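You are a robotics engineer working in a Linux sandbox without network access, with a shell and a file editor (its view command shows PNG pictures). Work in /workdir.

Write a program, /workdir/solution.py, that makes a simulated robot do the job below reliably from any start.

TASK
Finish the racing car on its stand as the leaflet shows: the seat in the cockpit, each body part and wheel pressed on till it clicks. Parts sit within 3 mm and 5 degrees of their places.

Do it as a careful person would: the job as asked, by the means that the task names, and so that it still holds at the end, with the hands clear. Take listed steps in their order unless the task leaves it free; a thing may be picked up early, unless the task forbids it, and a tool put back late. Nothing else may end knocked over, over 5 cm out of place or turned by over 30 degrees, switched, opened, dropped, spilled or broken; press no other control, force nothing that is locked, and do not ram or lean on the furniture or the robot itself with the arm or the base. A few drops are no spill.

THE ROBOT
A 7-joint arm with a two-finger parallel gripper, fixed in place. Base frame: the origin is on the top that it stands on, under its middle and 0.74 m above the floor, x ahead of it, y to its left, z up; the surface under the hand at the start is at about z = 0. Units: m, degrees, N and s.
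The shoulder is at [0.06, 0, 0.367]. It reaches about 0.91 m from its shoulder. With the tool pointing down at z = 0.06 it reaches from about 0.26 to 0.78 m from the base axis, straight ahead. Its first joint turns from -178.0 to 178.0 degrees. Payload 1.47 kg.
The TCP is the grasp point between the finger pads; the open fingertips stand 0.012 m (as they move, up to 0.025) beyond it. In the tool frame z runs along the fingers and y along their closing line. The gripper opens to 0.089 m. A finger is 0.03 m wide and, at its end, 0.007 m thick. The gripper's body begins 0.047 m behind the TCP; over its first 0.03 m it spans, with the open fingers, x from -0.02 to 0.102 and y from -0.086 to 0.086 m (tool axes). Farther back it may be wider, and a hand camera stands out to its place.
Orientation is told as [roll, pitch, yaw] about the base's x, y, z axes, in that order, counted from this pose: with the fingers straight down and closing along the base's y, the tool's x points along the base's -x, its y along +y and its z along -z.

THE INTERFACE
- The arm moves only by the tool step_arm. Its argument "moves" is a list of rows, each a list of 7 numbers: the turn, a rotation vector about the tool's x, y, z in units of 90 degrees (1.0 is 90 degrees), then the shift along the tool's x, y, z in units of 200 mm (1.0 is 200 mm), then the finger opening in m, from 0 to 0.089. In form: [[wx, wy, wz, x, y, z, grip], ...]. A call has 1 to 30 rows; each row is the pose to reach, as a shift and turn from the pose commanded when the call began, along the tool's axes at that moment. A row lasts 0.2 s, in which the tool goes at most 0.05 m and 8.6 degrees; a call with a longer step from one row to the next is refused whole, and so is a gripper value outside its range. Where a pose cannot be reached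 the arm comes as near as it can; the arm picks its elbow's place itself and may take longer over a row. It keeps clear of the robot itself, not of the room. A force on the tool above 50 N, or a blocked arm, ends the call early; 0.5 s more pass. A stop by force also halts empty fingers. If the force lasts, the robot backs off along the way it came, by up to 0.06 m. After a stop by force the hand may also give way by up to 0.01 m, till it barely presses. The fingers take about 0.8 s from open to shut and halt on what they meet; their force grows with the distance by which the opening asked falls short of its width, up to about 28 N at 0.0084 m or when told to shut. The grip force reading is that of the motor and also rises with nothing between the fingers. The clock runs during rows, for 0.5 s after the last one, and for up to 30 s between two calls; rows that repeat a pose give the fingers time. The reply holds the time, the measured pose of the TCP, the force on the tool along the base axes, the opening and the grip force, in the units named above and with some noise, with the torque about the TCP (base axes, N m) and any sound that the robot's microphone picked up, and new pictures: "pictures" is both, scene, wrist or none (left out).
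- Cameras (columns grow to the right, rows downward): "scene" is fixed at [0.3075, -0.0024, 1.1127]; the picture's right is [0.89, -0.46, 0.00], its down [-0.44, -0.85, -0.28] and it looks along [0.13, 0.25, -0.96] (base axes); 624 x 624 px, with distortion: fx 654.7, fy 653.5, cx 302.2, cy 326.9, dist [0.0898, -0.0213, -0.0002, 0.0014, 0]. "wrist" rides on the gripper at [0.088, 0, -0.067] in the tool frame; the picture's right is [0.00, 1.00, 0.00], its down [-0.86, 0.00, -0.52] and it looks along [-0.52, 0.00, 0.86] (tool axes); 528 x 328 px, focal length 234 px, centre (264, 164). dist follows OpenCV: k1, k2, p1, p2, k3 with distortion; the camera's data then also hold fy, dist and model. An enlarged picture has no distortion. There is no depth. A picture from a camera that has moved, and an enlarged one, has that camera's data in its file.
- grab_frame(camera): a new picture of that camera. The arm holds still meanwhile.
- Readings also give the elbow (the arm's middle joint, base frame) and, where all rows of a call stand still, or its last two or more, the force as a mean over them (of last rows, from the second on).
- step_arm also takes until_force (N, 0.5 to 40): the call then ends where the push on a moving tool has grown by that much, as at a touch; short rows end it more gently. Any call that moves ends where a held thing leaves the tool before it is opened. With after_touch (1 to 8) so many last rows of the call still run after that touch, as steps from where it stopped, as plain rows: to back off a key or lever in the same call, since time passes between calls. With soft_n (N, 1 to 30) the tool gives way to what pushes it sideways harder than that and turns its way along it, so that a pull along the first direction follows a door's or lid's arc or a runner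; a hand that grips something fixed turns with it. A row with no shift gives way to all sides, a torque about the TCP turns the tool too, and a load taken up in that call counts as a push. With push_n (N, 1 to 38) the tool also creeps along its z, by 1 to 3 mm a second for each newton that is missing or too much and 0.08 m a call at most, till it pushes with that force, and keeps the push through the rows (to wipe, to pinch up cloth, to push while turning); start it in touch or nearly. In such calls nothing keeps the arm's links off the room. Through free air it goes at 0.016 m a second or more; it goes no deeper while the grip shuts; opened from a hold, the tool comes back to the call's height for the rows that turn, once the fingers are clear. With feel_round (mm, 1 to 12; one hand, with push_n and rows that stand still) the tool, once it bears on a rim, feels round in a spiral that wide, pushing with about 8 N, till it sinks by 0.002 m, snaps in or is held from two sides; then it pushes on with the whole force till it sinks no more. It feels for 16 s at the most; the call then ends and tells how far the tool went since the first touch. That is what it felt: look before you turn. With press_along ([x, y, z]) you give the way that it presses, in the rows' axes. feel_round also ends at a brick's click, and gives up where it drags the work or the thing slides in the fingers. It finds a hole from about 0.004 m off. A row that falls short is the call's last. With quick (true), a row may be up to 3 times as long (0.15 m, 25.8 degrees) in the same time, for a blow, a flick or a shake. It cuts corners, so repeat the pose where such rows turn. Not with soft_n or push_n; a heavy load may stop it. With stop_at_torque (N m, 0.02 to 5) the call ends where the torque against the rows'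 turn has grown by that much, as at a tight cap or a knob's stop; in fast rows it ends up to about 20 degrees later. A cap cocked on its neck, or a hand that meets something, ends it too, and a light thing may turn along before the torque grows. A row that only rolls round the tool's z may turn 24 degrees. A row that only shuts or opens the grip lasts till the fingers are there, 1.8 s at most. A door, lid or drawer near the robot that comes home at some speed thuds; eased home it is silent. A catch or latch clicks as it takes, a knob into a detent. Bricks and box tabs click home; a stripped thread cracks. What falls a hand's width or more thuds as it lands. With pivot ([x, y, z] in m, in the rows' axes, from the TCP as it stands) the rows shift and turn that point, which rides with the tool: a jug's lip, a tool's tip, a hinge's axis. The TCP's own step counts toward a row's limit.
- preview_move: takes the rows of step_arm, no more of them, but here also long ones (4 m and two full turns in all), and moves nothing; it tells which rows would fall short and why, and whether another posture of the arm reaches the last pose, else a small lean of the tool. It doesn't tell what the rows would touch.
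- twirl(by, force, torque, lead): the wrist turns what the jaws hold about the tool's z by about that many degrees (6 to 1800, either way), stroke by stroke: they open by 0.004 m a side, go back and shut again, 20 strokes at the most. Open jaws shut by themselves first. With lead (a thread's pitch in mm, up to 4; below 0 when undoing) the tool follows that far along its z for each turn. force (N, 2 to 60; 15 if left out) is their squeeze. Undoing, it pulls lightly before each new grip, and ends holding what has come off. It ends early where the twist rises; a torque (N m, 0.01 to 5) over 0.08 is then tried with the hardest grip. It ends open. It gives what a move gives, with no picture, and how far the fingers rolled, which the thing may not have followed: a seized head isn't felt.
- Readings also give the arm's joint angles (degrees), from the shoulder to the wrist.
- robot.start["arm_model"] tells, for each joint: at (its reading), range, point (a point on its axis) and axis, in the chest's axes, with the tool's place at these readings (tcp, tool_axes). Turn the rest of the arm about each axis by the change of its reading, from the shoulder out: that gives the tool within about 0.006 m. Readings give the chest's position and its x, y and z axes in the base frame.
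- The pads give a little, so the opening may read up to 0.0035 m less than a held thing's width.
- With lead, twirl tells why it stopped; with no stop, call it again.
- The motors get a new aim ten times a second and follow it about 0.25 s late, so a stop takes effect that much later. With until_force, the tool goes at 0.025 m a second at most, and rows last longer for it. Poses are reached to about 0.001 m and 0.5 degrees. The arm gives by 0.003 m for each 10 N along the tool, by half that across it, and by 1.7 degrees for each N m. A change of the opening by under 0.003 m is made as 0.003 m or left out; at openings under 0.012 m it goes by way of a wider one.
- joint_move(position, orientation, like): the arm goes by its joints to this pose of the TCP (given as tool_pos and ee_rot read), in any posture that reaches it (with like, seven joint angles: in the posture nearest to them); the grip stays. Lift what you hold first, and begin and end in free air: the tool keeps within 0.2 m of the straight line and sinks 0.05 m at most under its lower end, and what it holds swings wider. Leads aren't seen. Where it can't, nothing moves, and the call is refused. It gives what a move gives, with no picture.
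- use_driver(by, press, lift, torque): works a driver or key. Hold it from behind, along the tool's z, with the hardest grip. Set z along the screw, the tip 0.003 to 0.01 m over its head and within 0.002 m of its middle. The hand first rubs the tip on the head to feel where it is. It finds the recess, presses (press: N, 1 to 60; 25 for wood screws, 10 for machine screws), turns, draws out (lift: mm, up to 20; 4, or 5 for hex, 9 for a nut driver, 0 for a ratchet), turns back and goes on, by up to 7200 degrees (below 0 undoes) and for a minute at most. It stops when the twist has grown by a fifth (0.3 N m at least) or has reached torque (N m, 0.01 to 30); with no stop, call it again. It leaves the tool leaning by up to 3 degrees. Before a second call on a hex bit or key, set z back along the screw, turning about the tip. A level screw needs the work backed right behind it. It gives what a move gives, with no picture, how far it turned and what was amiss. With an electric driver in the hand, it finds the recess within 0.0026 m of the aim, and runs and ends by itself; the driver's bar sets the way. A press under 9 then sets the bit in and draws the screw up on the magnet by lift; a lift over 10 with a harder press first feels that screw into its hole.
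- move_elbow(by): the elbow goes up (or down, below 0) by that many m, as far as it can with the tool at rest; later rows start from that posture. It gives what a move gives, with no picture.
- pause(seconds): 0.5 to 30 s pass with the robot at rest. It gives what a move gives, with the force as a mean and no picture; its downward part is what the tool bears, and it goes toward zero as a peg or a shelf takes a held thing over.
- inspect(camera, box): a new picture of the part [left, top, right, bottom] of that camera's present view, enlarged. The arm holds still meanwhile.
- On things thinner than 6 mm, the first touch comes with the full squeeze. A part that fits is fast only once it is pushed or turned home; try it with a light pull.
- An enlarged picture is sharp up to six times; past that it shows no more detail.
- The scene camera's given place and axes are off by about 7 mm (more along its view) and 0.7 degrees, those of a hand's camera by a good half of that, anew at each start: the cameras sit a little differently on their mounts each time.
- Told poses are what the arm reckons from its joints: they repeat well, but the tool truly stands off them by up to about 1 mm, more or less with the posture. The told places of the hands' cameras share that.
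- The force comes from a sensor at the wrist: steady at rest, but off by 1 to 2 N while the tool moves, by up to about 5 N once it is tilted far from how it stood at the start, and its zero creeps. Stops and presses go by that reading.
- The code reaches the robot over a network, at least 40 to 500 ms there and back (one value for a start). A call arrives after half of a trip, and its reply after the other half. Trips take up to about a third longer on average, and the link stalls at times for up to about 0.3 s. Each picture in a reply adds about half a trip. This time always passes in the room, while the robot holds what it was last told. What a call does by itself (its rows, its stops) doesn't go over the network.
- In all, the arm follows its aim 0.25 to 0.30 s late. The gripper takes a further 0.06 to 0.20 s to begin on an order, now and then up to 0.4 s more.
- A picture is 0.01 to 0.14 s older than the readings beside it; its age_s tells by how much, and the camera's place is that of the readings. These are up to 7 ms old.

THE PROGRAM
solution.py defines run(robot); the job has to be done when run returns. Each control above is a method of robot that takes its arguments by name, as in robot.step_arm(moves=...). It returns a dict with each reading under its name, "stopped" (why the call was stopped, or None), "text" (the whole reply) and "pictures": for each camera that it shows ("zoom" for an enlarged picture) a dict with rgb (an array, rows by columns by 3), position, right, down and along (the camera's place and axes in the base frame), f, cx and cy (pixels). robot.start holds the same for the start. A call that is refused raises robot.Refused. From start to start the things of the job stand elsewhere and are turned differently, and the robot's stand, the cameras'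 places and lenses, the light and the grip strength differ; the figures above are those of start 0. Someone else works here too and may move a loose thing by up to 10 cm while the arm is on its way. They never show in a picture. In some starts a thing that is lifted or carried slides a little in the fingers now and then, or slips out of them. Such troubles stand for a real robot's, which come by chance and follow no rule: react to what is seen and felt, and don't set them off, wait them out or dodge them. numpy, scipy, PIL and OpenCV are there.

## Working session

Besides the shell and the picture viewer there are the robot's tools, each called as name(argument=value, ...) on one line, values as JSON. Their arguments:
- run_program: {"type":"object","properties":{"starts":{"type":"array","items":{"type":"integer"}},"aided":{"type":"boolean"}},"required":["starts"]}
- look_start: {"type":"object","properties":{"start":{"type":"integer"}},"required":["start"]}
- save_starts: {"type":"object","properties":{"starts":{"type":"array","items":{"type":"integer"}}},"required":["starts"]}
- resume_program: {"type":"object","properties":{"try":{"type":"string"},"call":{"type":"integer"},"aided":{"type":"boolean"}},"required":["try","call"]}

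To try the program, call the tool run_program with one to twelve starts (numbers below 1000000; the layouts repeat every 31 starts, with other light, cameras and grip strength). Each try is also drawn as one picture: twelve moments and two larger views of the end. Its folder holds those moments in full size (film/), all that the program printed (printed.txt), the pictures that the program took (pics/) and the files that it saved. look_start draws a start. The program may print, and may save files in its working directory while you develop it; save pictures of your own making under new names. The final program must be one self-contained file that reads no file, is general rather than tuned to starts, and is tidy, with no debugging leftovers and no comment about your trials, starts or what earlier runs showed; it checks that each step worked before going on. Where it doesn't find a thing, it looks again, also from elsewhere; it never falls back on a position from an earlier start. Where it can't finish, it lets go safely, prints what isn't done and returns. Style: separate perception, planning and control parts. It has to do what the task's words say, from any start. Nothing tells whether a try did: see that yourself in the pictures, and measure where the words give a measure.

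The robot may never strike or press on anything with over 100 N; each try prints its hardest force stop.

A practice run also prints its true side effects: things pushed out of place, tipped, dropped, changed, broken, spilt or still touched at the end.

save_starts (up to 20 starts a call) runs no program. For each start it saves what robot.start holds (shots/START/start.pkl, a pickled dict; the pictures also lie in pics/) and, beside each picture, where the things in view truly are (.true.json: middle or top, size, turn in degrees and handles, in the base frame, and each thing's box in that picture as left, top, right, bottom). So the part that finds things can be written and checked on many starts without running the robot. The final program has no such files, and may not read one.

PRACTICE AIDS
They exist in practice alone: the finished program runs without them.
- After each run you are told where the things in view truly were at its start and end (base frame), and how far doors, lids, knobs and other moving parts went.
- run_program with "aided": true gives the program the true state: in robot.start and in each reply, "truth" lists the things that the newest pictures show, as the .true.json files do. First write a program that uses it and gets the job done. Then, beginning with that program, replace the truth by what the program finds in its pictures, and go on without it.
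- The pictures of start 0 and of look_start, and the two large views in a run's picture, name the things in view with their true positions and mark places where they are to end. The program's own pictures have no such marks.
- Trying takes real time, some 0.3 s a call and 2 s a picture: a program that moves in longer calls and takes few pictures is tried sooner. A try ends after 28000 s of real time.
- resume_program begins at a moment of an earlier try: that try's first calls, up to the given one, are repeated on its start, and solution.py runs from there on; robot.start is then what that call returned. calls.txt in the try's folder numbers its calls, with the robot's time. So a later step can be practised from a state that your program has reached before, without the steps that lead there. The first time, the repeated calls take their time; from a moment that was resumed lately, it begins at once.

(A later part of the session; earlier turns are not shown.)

```bash
cd /workdir; cat dev/seg.sh; cat dev/sum.sh; grep -n "stopped" runs/060_start16/log.txt | head; grep -n "stopped on its way" -B25 runs/060_start16/log.txt | cut -c1-220 | tail -50
```

```text
#!/bin/bash
# seg.sh run 'part' n [lines]: the log after the n-th drop of a part
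f=/workdir/runs/$1/log.txt; l=$(grep -n "DROP $2" $f | sed -n "$3p" | cut -d: -f1)
tail -n +$l $f | grep -v -E "genexpr|^  (elbow|refine|push)|facing|searched; missing \[\]" | sed -e 's/np.float64//; s/\[0.0, 0.0, 0.0\], //; s/  */ /g; s/\.0,/,/g' | uniq | head -${4:-40} | cut -c1-170
#!/bin/bash
# compact per-run summary
for d in "$@"; do echo "#### $d"; python3 - "$d" <<'P'
import sys,re
L=open(sys.argv[1]+'/log.txt').read().split('\n')
cur=[]; out=[]
for l in L:
    if l.startswith('>>'): cur.append('!'+l[3:].split(':')[-1])
    elif 'heard' in l: cur.append(('h'+l.split('heard:')[1].split('/')[0].strip()[:12]+'@'+(re.search(r"until_force': ([\d]+)",l) or [0,'-'])[1]).replace('snap@26',''))
    elif l.startswith('  feel'): cur.append('f'+l.split()[1])
    elif l.startswith('  set down'): cur.append('SD')
    elif l.startswith('  slid'): cur.append('slid')
    elif l.startswith('  searched'): cur.append('S'+l.split('missing')[1].strip().replace('[]',''))
    elif 'flipped True' in l: cur.append('FLIP')
    elif l.startswith('  on car'):
        v=[float(x) for x in re.findall(r'-?\d+\.\d*',l)]
        cur.append(('ok' if 'True' in l else 'BAD')+(f'{sum(x*x for x in v[:3])**.5:.1f}/{sum(x*x for x in v[3:])**.5:.1f}' if v else ''))
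    elif l.startswith('=='):
        w=l[3:].split(' call ')[0]; out.append(''.join(x[0] for x in w.split()[:-1])+('' if w.endswith('True') else ' FAILED')+'['+' '.join(cur)+']'); cur=[]
print(' '.join(out),' '.join(cur))
P
done
60:   call 85 step_arm {'until_force': 3.5} stopped in row 17: FORCE | force: [0.2, -0.1, 0.7] / gripper_width: 0.0361
74:   call 105 step_arm {'until_force': 3.5} stopped in row 18: FORCE | force: [-0.9, -1.5, -2.7] / gripper_width: 0.0132
99:   call 141 step_arm {'until_force': 2.2} stopped in row 20: FORCE | force: [-0.1, 0.3, 0.6] / gripper_width: 0.0199
101:   call 143 step_arm {'until_force': 2.2} stopped in row 15: FORCE | force: [-1.1, 0.2, 0.5] / gripper_width: 0.0199
103:   call 144 step_arm {'until_force': 2.2} stopped in row 21: FORCE | force: [0.0, 1.2, 0.3] / gripper_width: 0.0199
105:   call 145 step_arm {'until_force': 2.2} stopped in row 6: FORCE | force: [-0.8, 0.5, 0.5] / gripper_width: 0.0199
107:   call 146 step_arm {'until_force': 2.2} stopped in row 6: FORCE | force: [0.1, 1.4, 0.1] / gripper_width: 0.0199
109:   call 148 step_arm {'until_force': 3.5} stopped in row 27: FORCE | force: [0.3, -0.2, 0.4] / gripper_width: 0.0199
147:   call 205 step_arm {'until_force': 3.5} stopped in row 16: FORCE | force: [-0.9, -1.7, -2.4] / gripper_width: 0.0591
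167:   call 236 step_arm {'until_force': 6.0} stopped in row 11: FORCE | force: [-0.6, 0.0, 0.5] / gripper_width: 0.0568
478-  refine front wheel [544.04 236.63  22.11  -0.12  -0.29 -45.69]
479-  pick front wheel ((0, -1, 0, 0, 3, 0), 0.0558, [0.0, 0.0, 0.0], True)
480-   fit#131 refine front wheel sup 0.96 moved [-0.2   0.34 -0.7  -0.19 -0.19 -0.02]
481-   facing eye 0.61 gold 0.92 flipped False
482-  refine front wheel [543.83 236.98  21.41  -0.23  -0.54 -45.71]
483-   fit#132 load_in front wheel sup 0.89 moved [-1.57 -1.1   0.02  0.    0.15 -0.47]
484-  elbow [13.0, 15.0, 15.0, 157.0, -28.0, 9.0, -125.0] [0. 0. 0. 0. 0. 0.] t: 1197.5
485-  travel -> [34.54  0.32  0.07 34.89 -0.33 -0.5 ] j [13.0, 15.0, 15.0, 157.0, -28.0, 9.0, -125.0] call 690
486-   fit#133 load_in front wheel sup 0.86 moved [ 0.02  0.03 -0.02  0.    0.1  -0.22]
487-   fit#134 load_in front wheel sup 0.84 moved [ 0.01  0.03 -0.04  0.    0.09 -0.23]
488-   fit#0 car_seen_in car sup 0.60 moved [-0.12 -0.35 -0.55  0.08 -0.01 -0.05]
489-   call 695 step_arm {'until_force': 6.0} stopped in row 9: FORCE | force: [-0.8, -0.5, 1.1] / gripper_width: 0.0417
490-  push 6.0 True [351.3 183.2  65.7]
491-   call 696 step_arm {'push_n': 9.0, 'feel_round': 2, 'press_along': [-0.999973935883041, 0.0011039381732576028, 0.007135045556214455]} stopped in row 13: it sank and bears again, or is held from two sides | force: [
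492-  feel 2 [360.2 182.9  66.5]
493-   call 697 step_arm {'until_force': 6.0} stopped in row 5: FORCE | force: [-1.5, -0.4, 0.4] / gripper_width: 0.0417
494-  push 6.0 True [360.2 182.9  66.6]
495-   call 698 step_arm {'until_force': 26.0} stopped in row 16: FORCE | force: [-0.8, 0.3, 1.0] / gripper_width: 0.0417 / heard: snap
496-  push 26.0 True [362.  183.2  66.2]
497-   fit#0 car_seen_in car sup 0.67 moved [-0.2  -0.65 -0.39 -0.04 -0.11 -0.03]
498-   fit#135 part_on_car front wheel sup 0.91 moved [ 0.13 -0.11  0.28 -0.08 -0.04  0.03]
499-  on car True [ 0.13  0.73 -0.17  0.01  0.15 -0.  ]
500-== left front wheel True call 704 t 1221.7
501-  pick rear wheel ((0, -1, 0, 0, 0, 0), 0.0558, [0.0, 0.0, 0.0], True)
502-  ~ follow short [-0.22  2.03 -7.06  0.4   1.    0.19] t: 1235.3 / tool_pos: [0.6649, 0.323, 0.1296] / ee_rot: [-0.4, 1.0, 179.7] / force: [-0.2, -0.5, 0.1] / mean force: [-0.16, -0.51, 0.2] / moment: [0.08, -0.03, 0
503:  ! travel the arm was stopped on its way
504:>> right rear wheel: the arm was stopped on its way
```

```bash
cd /workdir; sed -n 502,520p runs/060_start16/log.txt | cut -c1-700
```

```text
  ~ follow short [-0.22  2.03 -7.06  0.4   1.    0.19] t: 1235.3 / tool_pos: [0.6649, 0.323, 0.1296] / ee_rot: [-0.4, 1.0, 179.7] / force: [-0.2, -0.5, 0.1] / mean force: [-0.16, -0.51, 0.2] / moment: [0.08, -0.03, 0.0] / gripper_width: 0.0697 / finger_force: 0.0 / joint angles: [27.4, 56.0, 1.2, 65.4, -1.3, 57.5, 29.1] / elbow: [0.3011, 0.126, 0.4871] / joints allow a turn about the tool's z of: [160.0, -220.0] / chest position: [0.0001, 0.0, 0.3671] / chest axes: [[1.0, 0.0, 0.0], [0.0, 1.0, 0.0], [0.0, 0.0, 1.0]]
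  ! travel the arm was stopped on its way
>> right rear wheel: the arm was stopped on its way
  pick rear wheel ((0, -1, 0, 0, -3, 0), 0.0558, [0.0, 0.0, 0.0], True)
  travel -> [ 28.36   0.68   0.12 208.47  -0.     0.  ] j [28.0, 58.0, 1.0, 64.0, -1.0, 59.0, 29.0] call 713
   fit#136 refine rear wheel sup 0.99 moved [-0.37 -0.06  2.07  0.    0.05  0.02]
   facing eye 0.47 gold 0.96 flipped False
  refine rear wheel [661.25 324.98  23.92  -0.     0.02  -0.09]
  pick rear wheel ((0, -1, 0, 0, 0, 0), 0.0558, [0.0, 0.0, 0.0], True)
   fit#137 refine rear wheel sup 0.95 moved [-0.05 -0.    0.02  0.    0.01 -0.02]
   facing eye 0.59 gold 0.96 flipped False
  refine rear wheel [661.2  324.97  23.94  -0.     0.03  -0.11]
   fit#138 load_in rear wheel sup 0.95 moved [-1.5  -0.69 -0.04 -0.    0.12  0.08]
  DROP rear wheel [139.03  86.9   50.8   -0.01  -0.21  -0.1 ]
  ! travel INJECTED
>> right rear wheel: INJECTED
  travel -> [ 34.89   0.44   0.42 180.     0.   -27.  ] j [31.0, -27.0, 3.0, 138.0, 3.0, 43.0, -2.0] call 732
   facing eye -0.18 gold 0.00 flipped False
   rec#139 [0.574, 0.362, 0.015] ('rear wheel', [0.5722, 0.3608, 0.0211], -12.5, 1.0, 0.91)
```

```bash
cd /workdir; cat src/50_routes.py src/55_grips.py
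```

```text
# ======================================================================
# Planning: tool poses and the ways between them
# ======================================================================

POINTING_DOWN = pose(np.diag([-1.0, 1.0, -1.0]))
SHOULDER = np.array([0.06, 0.0, 0.367])
# How far the wrist may be from the shoulder, and how near to the upright through it.
WRIST_REACH, WRIST_NEAR = 0.642, 0.175
JOINT_MARGINS = np.array([3, 3, 3, 2, 3, 3, 12])
TRAVEL_HEIGHT, LOOKOUT_HEIGHT = 0.16, 0.42
OVER_PARTS, WHEEL_LIFT = 0.06, (AXLE_HEIGHT - 21) * MM


def tool_pose(position, angles):
    roll, pitch, yaw = angles
    return shift(position) @ turn(EZ, yaw) @ turn(EY, pitch) @ turn(EX, roll) @ POINTING_DOWN


def tool_angles(tool):
    axes = tool @ POINTING_DOWN
    return np.degrees([math.atan2(axes[2, 1], axes[2, 2]), -math.asin(axes[2, 0]), math.atan2(axes[1, 0], axes[0, 0])])


def bearing(point):
    return math.degrees(math.atan2(point[1] - SHOULDER[1], point[0] - SHOULDER[0]))


def from_polar(azimuth, radius, height, twist, lean_side=0.0, lean_in=0.0):
    """A tool pose as the arm sees it. The last joint runs from end to end as the twist goes from 0 to 360."""
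    lean = pose(rotation(np.radians([lean_side, lean_in, 0.0])))
    return (shift(*SHOULDER[:2], 0) @ turn(EZ, azimuth) @ shift(radius, 0, height) @ lean @ turn(EZ, -twist)
            @ POINTING_DOWN)


def to_polar(tool):
    azimuth = bearing(tool[:3, 3])
    axes = turn(EZ, -azimuth) @ tool @ POINTING_DOWN
    hinge, degrees = hinge_between(EZ, axes[:3, 2])
    lean = hinge * math.radians(degrees)
    twist = -heading(rotation(-lean) @ axes[:3, :3]) % 360
    return np.array([azimuth, math.dist(tool[:2, 3], SHOULDER[:2]), tool[2, 3], twist, *np.degrees(lean[:2])])


class Joints:
    """The arm's chain of joints, from the model that the robot gives."""

    def __init__(self, start):
        model = start["arm_model"]
        chest = pose(np.transpose(start["chest axes"]), start["chest position"])
        self.readings, self.limits = np.array(model["at"]), np.array(model["range"])
        self.points, self.axes = carry(chest, model["point"]), np.array(model["axis"]) @ chest[:3, :3].T
        self.tool = chest @ pose(np.transpose(model["tool_axes"]), model["tcp"])

    def chain(self, angles):
        """The tool's pose, and a point on each joint's axis with that axis."""
        link, points, axes = np.eye(4), [], []
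        for point, axis, change in zip(self.points, self.axes, np.radians(angles - self.readings)):
            points.append(carry(link, point))
            axes.append(link[:3, :3] @ axis)
            spin = rotation(axis * change)
            link = link @ pose(spin, point - spin @ point)
        return link @ self.tool, np.array(points), np.array(axes)

    def solve(self, tool):
        """Joint angles for a tool pose, with the elbow up and well inside every range; None if there are none."""
        azimuth, radius, _, twist, _, _ = to_polar(tool)
        angles = np.array([azimuth, 110 * radius - 40, 0, 205 - 190 * radius, 0, 35, twist - 180])
        for attempt in range(25):
            reached, points, axes = self.chain(angles)
            miss = np.r_[tool[:3, 3] - reached[:3, 3], 0.3 * rotation_vector(tool @ inverse(reached))]
            if np.linalg.norm(miss) < 0.5 * MM and attempt > 3:
                inside = (angles > self.limits[:, 0] + JOINT_MARGINS) & (angles < self.limits[:, 1] - JOINT_MARGINS)
                wrist = points[4] - SHOULDER
                at_ease = math.hypot(*wrist) < WRIST_REACH and math.hypot(*wrist[:2]) > WRIST_NEAR
                return angles if inside.all() and at_ease else None
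            rates = np.r_[np.cross(axes, reached[:3, 3] - points).T, 0.3 * axes.T]
            undo = rates.T @ np.linalg.inv(rates @ rates.T + 1e-4 * np.eye(6))
            settle = -np.radians(angles) * [0, 0, 0.5, 0, 0.1, 0, 0] * (attempt < 12)
            change = undo @ (miss - rates @ settle) + settle
            angles = angles + np.degrees(change) * min(1.0, 0.4 / np.abs(change).max())
        return None


def line(start, goal, stride=0.045, sweep=8.0):
    """Poses along the straight way, without the first."""
    distance, angle = apart(start, goal)
    count = max(1, math.ceil(distance / stride), math.ceil(angle / sweep))
    step = inverse(start) @ goal
    six = np.r_[step[:3, 3], rotation_vector(step)]
    return [start @ nudge(six * k / count) for k in range(1, count + 1)]


def arc(start, goal, stride):
    """Poses along the way round the robot between two polar poses, without the first."""
    fine = [from_polar(*spot) for spot in np.linspace(start, goal, 13)]
    steps = np.array([apart(a, b) for a, b in zip(fine, fine[1:])])
    count = math.ceil(12 * (steps.max(0) / [stride, 7.8]).max())
    return [from_polar(*spot) for spot in np.linspace(start, goal, count + 1)[1:]]


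def room(poses, opening, load, obstacles, enough):
    """The least gap that the hand and its load (a body in the tool's axes) keep along the poses."""
    for tool in poses:
        enough = hand(tool, opening).gap(obstacles, enough)
        if load is not None:
            enough = load.at(tool @ load.pose).gap(obstacles, enough)
        if enough < 0:
            break
    return enough


def high_enough(lows):
    """Whether the hand's solids at these heights stay off the table: the fingertips by a hair, the rest by more."""
    return (lows.min(0) > 0.5 * MM) & (np.delete(lows, FINGER_ENDS, axis=0).min(0) > 6 * MM)


def over_table(tool, opening):
    return high_enough(hand(tool, opening).lows[:, 2])


def carrying_height(load, tools):
    """The least height for the TCP on the way with a load.

    Parts pass over whatever may lie loose on the table. Wheels come last, when the table is bare, and go at the
    height of their axles, for the farther one falls the faster it rolls off."""
    hang = max(tool[2, 3] - load.at(tool @ load.pose).low[2] for tool in tools)
    return hang + (WHEEL_LIFT if is_wheel(load) else OVER_PARTS)


def route(start, goal, opening, load, obstacles):
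    """Poses from one polar pose up, round the robot and down to another, as low as leaves room; None if none does."""
    def raised(spot, height, nearest=0.0, farthest=1.0, aside=0):
        return np.r_[spot[0] + aside, np.clip(spot[1], nearest, farthest), max(spot[2], height), spot[3:]]

    heights, stride = [TRAVEL_HEIGHT, 0.22, 0.28, 0.36], 0.044
    if load is not None:
        lowest = carrying_height(load, [from_polar(*start), from_polar(*goal)])
        heights = [*np.arange(lowest, TRAVEL_HEIGHT, 0.02), *np.maximum(heights, lowest)]
        stride = 0.012 if is_wheel(load) else 0.02
    near = np.abs(start - goal)[[0, 3]].max() < 25
    for margin, aside, height in itertools.product((0.012, 0.004), (0, -12, 12), heights):
        first, last = (raised(spot, min(height, max(TRAVEL_HEIGHT, heights[0]))) for spot in (start, goal))
        ways = [[first, last]] if near else []
        ways += [[first, *(raised(spot, height, 0.3, farthest, aside) for spot in (start, goal)), last]
                 for farthest in (0.66, 0.5, 0.42, 0.34) if height < 0.3 or farthest < 0.45]
        for way in ways:
            middle = [tool for a, b in zip(way, way[1:]) for tool in arc(a, b, stride)]
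            if room([from_polar(*first)] + middle, opening, load, obstacles, margin) >= margin:
                return arc(start, first, stride) + middle + arc(last, goal, stride)
    return None


# ======================================================================
# Planning: the leaflet's steps, and how to take hold of each part
# ======================================================================

# Where a part belongs on the car; from there, the shifts to where the push begins, away from its neighbours, and
# to where the hand looks.
Place = namedtuple("Place", "title part pose entry aside hover")


def place(title, part, position, entry, aside=(0, 0, 0), angle=0):
    position, entry, aside = np.array([position, entry, aside]) * MM
    hover = entry * (1 + 5 * MM / np.linalg.norm(entry)) + aside
    return Place(title, part, shift(position) @ turn(EZ, angle), entry, aside, hover)


STEPS = [
    place("seat", "seat", (0, -15.6, 38.0), (0, 0, 20.5)),
    place("right side pod", "right pod", (28.8, 17.6, 34.2), (0, 0, 9), aside=(4, 0, 0)),
    place("left side pod", "left pod", (-28.8, 17.6, 34.2), (0, 0, 9), aside=(-4, 0, 0)),
    place("engine cowl", "cowl", (0, 56.8, 50.1), (0, 0, 9), aside=(0, 3, 0)),
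    place("front aerofoil", "aerofoil", (0, -131.8, 33.5), (0, 0, 9)),
    place("nose cone", "nose", (0, -89.7, 50.1), (0, 0, 9), aside=(0, -3, 0)),
    place("tail spoiler", "spoiler", (0, 126.9, 50.2), (0, 0, 9)),
    place("right front wheel", "front wheel", (50.7, FRONT_AXLE, AXLE_HEIGHT), (15, 0, 0)),
    place("left front wheel", "front wheel", (-50.7, FRONT_AXLE, AXLE_HEIGHT), (-15, 0, 0), angle=180),
    place("right rear wheel", "rear wheel", (49.9, REAR_AXLE, AXLE_HEIGHT), (15, 0, 0)),
    place("left rear wheel", "rear wheel", (-49.9, REAR_AXLE, AXLE_HEIGHT), (-15, 0, 0), angle=180),
]
# Fingertips that press on a part without holding it are shut, or else stand this far apart.
PRESSING_GAPS = {"spoiler": 48 * MM}
# The seat goes in tipped, is righted about this point on its leading edge, and then has to sink so far at the least.
SEAT_CORNER, SEAT_TIP, SEAT_SINKS = np.array([9.9, -15.85, 2]) * MM, np.radians([6.0, 10.0, 0.0]), 13.5 * MM

# The fingertips close along the axis, at the point or up to the bite beyond it, and stay over the floor (all in
# mm). Only a firm pinch serves to press the part on; the others fetch it to where a firm one can be had.
Pinch = namedtuple("Pinch", "point axis width bite floor slides firm")


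def firm(point, axis, width, bite, floor=1.5, slides=(0,)):
    return Pinch(point, axis, width, bite, floor, slides, True)


def light(point, axis, width, bite, slides=(0, -9, 9, -14, 14)):
    return Pinch(point, axis, width, bite, 1.5, slides, False)


def from_either_side(point, axis, width, bite):
    return [light(spot, axis, width, bite) for spot in [point] + mirrored([point])]


def pod_pinches(side):
    return [firm((6 * side, 0, 6), EY, 56.8, 4), light((-5 * side, 0, 6), EY, 56.8, 6),
            light((0, -8, 13), EX, 25.4, 9), light((0, -24, 13), EX, 25.4, 9), light((-2 * side, 16, 10), EX, 23, 8),
            light((0, -14, 11.5), EZ, 23, 8)]


DIAMETERS = [turn(EX, spin)[:3, 1] for spin in range(0, 180, 30)]
WHEEL_PINCHES = ([firm((3.5, 0, 0), axis, 41.8, 8, slides=(0, -3, 3, -9, 9)) for axis in DIAMETERS]
                 + [light((-7, 0, 0), axis, 41.8, 10) for axis in DIAMETERS[::2]])
PINCHES = {
    "seat": [firm((0, 10, 29.5), EX, 19.8, 7, floor=22.5, slides=(0, -6, 6)),
             light((0, 9, 24), EX, 19.8, 12), light((0, 5, 10), EX, 19.8, 7),
             light((0, 8.5, 29), EY, 14.5, 6, slides=(0, -3, 3)),
             light((0, 0, 5), EY, 31.7, 6, slides=(0, -9, 9)), light((0, 12, 17.85), EZ, 35.7, 6, slides=(0, -9, 9))],
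    "right pod": pod_pinches(1),
    "left pod": pod_pinches(-1),
    "cowl": [firm((0, -20, 19), EX, 29.3, 10, floor=6), light((0, -40, 20), EX, 29.3, 12),
             light((0, 5, 14), EX, 27.5, 10), light((0, 30, 9), EX, 22.5, 7), light((0, -34, 17.6), EZ, 35.2, 8)],
    "aerofoil": [firm((0, 1.35, 8.5), EY, 22.9, 4, floor=4.5), light((0, 1.35, 9.5), EY, 22.9, 5),
                 *from_either_side((51, 0, 5), EY, 28.6, 3.5), light((0, -5, 6.5), EZ, 13, 3)],
    "nose": [firm((0, 14, 9), EX, 25.2, 7), light((0, 10, 11.5), EX, 25, 9), light((0, 38, 10), EX, 27, 8),
             light((0, -14, 9), EX, 22, 7), light((0, -34, 6), EX, 19, 4), light((0, 28, 8.8), EZ, 17.7, 7)],
    "spoiler": [firm((0, 0, 25), EX, 56.5, 11), light((0, 0, 31), EX, 56.5, 16), light((0, 0, 18), EX, 56.5, 10),
                *from_either_side((27, 0, 30), EY, 26.7, 10), *from_either_side((27, 3, 20.3), EZ, 40.6, 10)],
    "front wheel": WHEEL_PINCHES,
    "rear wheel": WHEEL_PINCHES,
}
TILTS, LEANS, SKEWS = (0, -12, 12, -24, 24, -36, 36, -48, 48), (0, -9, 9, -18, 18, -27, 27), (-20, 20, -40, 40)
PAD_HALF_WIDTH, FINGER_THICKNESS = 16 * MM, 7 * MM
APPROACH, LIFT, CLEAR, RELEASE = 0.085, 0.09, 1.2 * MM, 6 * MM
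DETOUR, NO_GAIN = 12.0, 30.0

# The fingers have to straddle the span. Where they lean or are set askew, the part swivels into line as they shut.
Grip = namedtuple("Grip", "cost kind key tool span width swivel firm")
Pick = namedtuple("Pick", "grip opening draw")
# How a held part is put down: the tool's pose, how the part then lies, and how far (mm) it has to fall for that.
Stance = namedtuple("Stance", "cost tool rest fall")


def inward_at(where, car):
    return car[:3, :3] @ -where.entry / np.linalg.norm(where.entry)


def grips_on(part, skews):
    """Ways to close the fingers on a part as it lies, the best first."""
    grips, wheel, upright = [], is_wheel(part), is_upright(part) and lies_flat(part)
    for (number, pinch), skew in itertools.product(enumerate(PINCHES[part.name]), skews):
        point = carry(part.pose, np.array(pinch.point) * MM)
        axis, width = (turn(EZ, skew) @ part.pose)[:3, :3] @ pinch.axis, pinch.width * MM
        straddle = (width + 2 * PAD_HALF_WIDTH * abs(math.sin(math.radians(skew)))) / math.cos(math.radians(skew))
        if abs(axis[2]) > 0.75 or (pinch.firm and not (upright or wheel)) or (skew and (pinch.firm or straddle > 0.06)):
            continue
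        for side, tilt, lean in itertools.product((1, -1), TILTS, LEANS):
            across = np.cross(EZ, side * axis) / np.linalg.norm(axis[:2])
            frame = pose(np.column_stack([across, side * axis, np.cross(across, side * axis)]), point)
            frame = frame @ turn(EX, lean) @ turn(EY, tilt)
            swivel = shift(point) @ turn_onto(side * part.pose[:3, :3] @ pinch.axis, frame[:3, 1]) @ shift(-point)
            droop = PAD_HALF_WIDTH * abs(frame[2, 0]) + (straddle / 2 + 4 * MM + FINGER_THICKNESS) * abs(frame[2, 1])
            for slide in pinch.slides:
                height = frame[2, 3] + slide * MM * frame[2, 0] - droop - pinch.floor * MM
                bite = min(pinch.bite * MM, height / -frame[2, 2])
                if bite < 0:
                    continue
                cost = ((not pinch.firm) + 0.6 * (tilt / 12) ** 2 + (0.3 if wheel and upright else 2) * (lean / 9) ** 2
                        + 20 * upright * axis[2] ** 2 + (slide / 9) ** 4 + (skew / 20) ** 2
                        + 2 * (1 - bite / (pinch.bite * MM)))
                key = (part.name, *part.middle.round(2), number, side, tilt, lean, slide, skew)
                tool = frame @ shift(slide * MM, 0, bite - fingertip(width))
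                grips.append(Grip(cost, (part.name, number, side), key, tool, straddle, width, swivel,
                                  pinch.firm and (wheel or lean == 0)))
    return sorted(grips, key=lambda grip: grip.cost)


def in_hand(part, tool):
    """The part as a body in the tool's axes."""
    load = part.at(inverse(tool) @ part.pose)
    return spun_towards(load, -EZ) if is_wheel(part) else load


def squared(load):
    """A held part with flat sides, turned so that these lie flush with the pads."""
    side = load.pose[:3, 0]
    return load.at(shift(load.middle) @ turn_onto(side, np.sign(side[1]) * EY) @ shift(-load.middle) @ load.pose)


def retreat_from(tool):
    """The shift that takes the open hand off a part on the table; a leaning hand goes level, lest it tip the part."""
    back = -tool[:3, 2]
    return 0.05 * (back if back[2] > 0.87 else unit(back * [1, 1, 0]))


def awkwardness(part):
    """A cost for getting a part upright: less where a quarter turn about the line between the pads does that."""
    if is_upright(part):
        return 0.0
    hinge, degrees = hinge_between(part.pose[2, :3], EZ)
    return 20.0 if degrees < 110 and any(abs(hinge @ pinch.axis) > 0.9 for pinch in PINCHES[part.name]) else 50.0


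def stances(load, width, spare=0.0):
    """Ways to put a held part down, the best first: flat on a side, or on an edge from which it falls there."""
    (downs, ends, falls, margins), rests = tumbles(load.name), resting(load.name)
    seen = downs @ load.pose[:3, :3].T
    table = (np.concatenate(load.points) @ seen.T).max(0)
    lows = np.array([table - (points @ seen.T).max(0) for points in hand(np.eye(4), width + RELEASE).points])
    leans = np.degrees(np.arccos(seen[:, 2].clip(-1, 1)))
    costs = np.array([awkwardness(rest) for rest in rests])[ends]
    costs += 0.6 * falls + 0.15 * (leans / 12) ** 2 + np.abs(seen[:, 1]) * np.where(falls > 0, 30, 4)
    costs += (falls > 0) * (1 + 12 * np.exp((10 - margins) / 7))
    groups = [np.flatnonzero(high_enough(lows - spare * (leans > 30)) & (ends == end) & (leans < most))
              for end in range(len(rests)) for most in (50, 65, 78, 88)]
    found = []
    for best in {group[costs[group].argmin()] for group in groups if len(group)}:
        rest = rests[ends[best]]
        poised = on_table(rest.at(rest.pose @ turn_onto(downs[best], downs[ends[best]])))
        found.append(Stance(costs[best], poised.pose @ inverse(load.pose), rest, falls[best]))
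    return sorted(found, key=lambda stance: stance.cost)


def touches_on(part):
    """Poses in which the shut fingertips rest on top of a part, those near its middle and upright first."""
    points = carry(part.pose, np.unique([pinch.point for pinch in PINCHES[part.name]], axis=0) * MM)[:, :2]
    points = sorted(points, key=lambda point: math.dist(point, part.middle[:2]))
    slants = [(0, 0)] + [slant for most in (15, 30) for slant in ((0, most), (0, -most), (most, 0), (-most, 0))]
    for (tilt, lean), point, angle in itertools.product(slants, points, range(0, 360, 45)):
        tool = (shift(*point, part.high[2] + 0.012) @ turn(EZ, heading(part.pose) + angle) @ POINTING_DOWN
                @ turn(EX, lean) @ turn(EY, tilt) @ shift(0, 0, -fingertip(0)))
        for _ in range(6):
            tool = shift(0, 0, -hand(tool, 0).gap([part], 0.05)) @ tool
        if over_table(tool, 0):
            yield tool


def draws_into_open(part, things):
    """Level shifts by which a part would get to where it is easier to grip, the best first.

    A tall part tips rather than slides, and has to be drawn far enough to fall over."""
    def ease(body):
        return body.gap(things, 0.03) - 0.3 * max(abs(math.dist(body.middle[:2], SHOULDER[:2]) - 0.45), 0.15)

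    found, least = [], min(part.gap(things, CLEAR), CLEAR) - MM
    for angle in range(0, 360, 20):
        for draw in np.outer(np.arange(0.005, 0.1, 0.005), turn(EZ, angle)[:3, 0]):
            moved = part.at(shift(draw) @ part.pose)
            if moved.gap(things, least) < least:
                break
            found.append((ease(moved) - ease(part) - 0.2 * abs(np.linalg.norm(draw) - 1.6 * part.high[2]), draw))
    found.sort(key=lambda entry: -entry[0])
    return [draw for gain, draw in found[:25] if gain > 0.6 * found[0][0] and np.linalg.norm(draw) > 0.012]


class Planner:
    """Chooses grips and spots that the arm reaches and where nothing is in the way."""

    def __init__(self, start):
        self.joints = Joints(start)
        self.failed, self.tried = set(), Counter()

    def strain(self, *tools):
        """A cost for tool poses that are awkward for the arm; infinite for those out of its reach."""
        cost = 0.0
        for tool in tools:
            angles = self.joints.solve(tool)
            if angles is None:
                return math.inf
            cost = max(cost, (abs(angles[6]) - 125) / 20, (45 - angles[3]) / 10, (abs(angles[4]) - 40) / 20,
                       (8 - angles[5]) / 4)
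        return cost

    def mounting_cost(self, load, width, where, car, obstacles):
        """What it costs to bring a part, held so, to its place and to let go there; infinite if that can't be done."""
        home = car.pose @ where.pose @ inverse(load.pose)
        if home[2, 2] > -0.6 or not over_table(home, width + RELEASE):
            return math.inf
        hover = shift(car.pose[:3, :3] @ where.hover) @ home
        poses = [home, hover] + [shift(0, 0, rise) @ tool for tool in (home, hover) for rise in (0.02, 0.05)]
        gap = room(poses, width + RELEASE, None, [car] + obstacles, 3 * MM)
        return self.strain(home, shift(0, 0, LIFT) @ hover) + (3 * MM - gap) / MM if gap > 0.5 * MM else math.inf

    def onward_cost(self, part, grip, where, car, obstacles):
        """What it costs to go on from a grip: to the car, or else by way of the table."""
        load = in_hand(part, grip.tool)
        cost = self.mounting_cost(load, grip.width, where, car, obstacles) if grip.firm else math.inf
        if cost < DETOUR:
            return cost
        if is_upright(part):
            return DETOUR
        return DETOUR + min([stance.cost + NO_GAIN * (awkwardness(stance.rest) >= awkwardness(part))
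                             for stance in stances(load, grip.width, 2 * MM)], default=math.inf)

    def way_out(self, part, grip, obstacles):
        """The level shift after which the gripped part can go straight up; None if there is none."""
        column = Body(part.name, [Solid(solid.stuff, np.r_[points, points + LIFT * EZ] / MM)
                                  for solid, points in zip(part.solids, part.points)])
        wanted = min(CLEAR, part.gap(obstacles, 3 * CLEAR) - (0.3 if lies_flat(part) else 2) * MM)
        load, ways = part.at(inverse(grip.tool) @ part.pose), [turn(EZ, angle)[:3, 0] for angle in range(0, 360, 20)]

        def goes_up(draw, spare):
            rises = [shift(draw + rise * EZ) @ grip.tool for rise in (0.015, 0.03, 0.05, 0.07, LIFT)]
            return (column.at(shift(draw)).gap(obstacles, spare) >= spare
                    and room(rises, grip.width, None, obstacles, CLEAR) >= CLEAR and self.strain(rises[0]) < math.inf)

        if goes_up(np.zeros(3), wanted):
            return np.zeros(3)
        for length in np.arange(0.005, 0.1, 0.005):
            ways = [way for way in ways if room([shift(way * length + 2 * MM * EZ) @ grip.tool], grip.width, load,
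                                                obstacles, wanted) >= wanted]
            for way in ways:
                if goes_up(way * length, 4 * MM):
                    return way * length + 2 * MM * EZ
        return None

    def clear_rise(self, tool, load, opening, obstacles):
        """How far a gripped part has to go up till it and the hand have room to be carried off."""
        for rise in np.arange(WHEEL_LIFT, LIFT, 0.01):
            if room([shift(0, 0, rise) @ tool], opening, load, obstacles, 0.014) >= 0.014:
                return rise
        return LIFT

    def entry_for(self, part, grip, obstacles):
        """The opening with which the hand gets to a grip and what that costs; None if it doesn't."""
        if room([grip.tool], grip.span, None, obstacles, CLEAR) < CLEAR:
            return None
        poses = [grip.tool @ shift(0, 0, -back) for back in (0, 0.02, 0.04, 0.06, APPROACH)]
        for penalty, spare in ((0, 14 * MM), (0.5, 10 * MM), (1.5, 6.5 * MM)):
            opening = grip.span + spare
            gap = room(poses, opening, None, obstacles, 4 * MM)
            if (gap > CLEAR and over_table(grip.tool, opening)
                    and room(poses[:2], opening, None, [part], 0.5 * MM) >= 0.5 * MM):
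                return opening, penalty + (4 * MM - gap) / MM
        return None

    def best_of(self, grips, part, where, car, obstacles, present=None, detour=math.inf):
        """The cheapest of these ways to take a part for its place, or None. One near the present pose is preferred."""
        best, best_cost, things = None, math.inf, [car] + obstacles
        for grip in grips:
            cost = grip.cost + 2 * self.tried[grip.kind] + (present is not None and apart(present, grip.tool)[1] > 10)
            if cost + (0 if grip.firm else DETOUR) >= best_cost or grip.key in self.failed:
                continue
            entry = self.entry_for(part, grip, things)
            if entry is None:
                continue
            cost += entry[1] + self.strain(grip.tool, grip.tool @ shift(0, 0, -APPROACH))
            gripped = part.at(grip.swivel @ part.pose)
            onward = self.onward_cost(gripped, grip, where, car, obstacles) if cost < best_cost else math.inf
            if cost + onward < best_cost and onward < detour and gripped.gap(things, 0) >= part.gap(things, 0):
                draw = self.way_out(gripped, grip, things)
                if draw is not None:
                    best, best_cost = Pick(grip, entry[0], draw), cost + onward
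        return best

    def pick(self, part, where, car, obstacles, present=None):
        """The best way to take a part for its place, with the fingers askew only if nothing else will do; or None."""
        return (self.best_of(grips_on(part, [0]), part, where, car, obstacles, present)
                or self.best_of(grips_on(part, SKEWS), part, where, car, obstacles, present))

    def leads_on(self, part, where, car, obstacles):
        """Whether a part that lay so could be taken: straight to the car if it is upright, else to a better stance."""
        grips = [grip for grip in grips_on(part, [0]) if grip.firm or not is_upright(part)][:300]
        return self.best_of(grips, part, where, car, obstacles, detour=DETOUR + awkwardness(part)) is not None

    def first_to_take(self, part, where, car, obstacles):
        """The part itself, or else a loose neighbour without which it could be taken."""
        near = [other for other in obstacles if other.name in SHAPES and part.gap([other], 0.05) < 0.05]
        if near and not self.pick(part, where, car, obstacles):
            for other in sorted(near, key=lambda other: part.gap([other], 0.05)):
                if self.pick(part, where, car, [body for body in obstacles if body is not other]):
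                    return other
        return part

    def drags(self, part, things):
        """For a part that can't be gripped: poses of the shut hand on it, each with a shift that draws it out."""
        draws = draws_into_open(part, things)
        for tool in touches_on(part):
            if room([tool @ shift(0, 0, -back) for back in (0, 0.02, 0.04, 0.06)], 0, None, things, 3 * MM) < 3 * MM:
                continue
            for draw in draws:
                poses = line(tool, shift(draw - 0.4 * np.ptp([part.low[2], part.high[2]]) * EZ) @ tool, 0.01)
                if room(poses, 0, None, things, 3 * MM) >= 3 * MM:
                    if self.strain(tool, poses[-1]) < 3:
                        yield tool, draw
                    break

    def moved_to(self, spots, stance, width, things):
        """The stance at each of the spots where there is room for it and the arm gets to it, the easy ones first."""
        angles = 0, 180, 90, -90, 45, -45, 135, -135
        for (spare, ease), spot, angle in itertools.product(((0.04, 1), (0.015, 3)), spots, angles):
            there, spare = spot @ turn(EZ, angle), spare + 0.04 * (stance.fall > 2)
            tool, rest = there @ stance.tool, stance.rest.at(there @ stance.rest.pose)
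            poses = [tool, shift(retreat_from(tool)) @ tool]
            if (rest.gap(things, spare) >= spare and room(poses, width + RELEASE, None, things, 0.01) >= 0.01
                    and self.strain(*poses) < ease):
                yield stance._replace(tool=tool, rest=rest)

    def spare_spots(self, load, width, where, car, obstacles, near):
        """Stances for a held part on free table, each unlike those before; first those that lead on."""
        grid = itertools.product(np.arange(-0.3, 0.31, 0.03), np.arange(-0.3, 0.07, 0.03), [0])
        points = carry(car.pose, list(grid)) * [1, 1, 0]
        points = [point for point in points if math.dist(point[:2], SHOULDER[:2]) > 0.3]
        points.sort(key=lambda point: math.dist(point, near) + 2 * abs(math.dist(point[:2], SHOULDER[:2]) - 0.45))
        spots, offered = [shift(point) @ turn(EZ, heading(car.pose @ where.pose)) for point in points], []
        for choosy, stance in itertools.product((True, False), stances(load, width)[:6]):
            for moved in itertools.islice(self.moved_to(spots, stance, width, [car] + obstacles), 10):
                if (not any(agree(moved.tool, other, 0.2, 30) for other in offered)
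                        and (not choosy or self.leads_on(moved.rest, where, car, obstacles))):
                    offered.append(moved.tool)
                    yield moved
```

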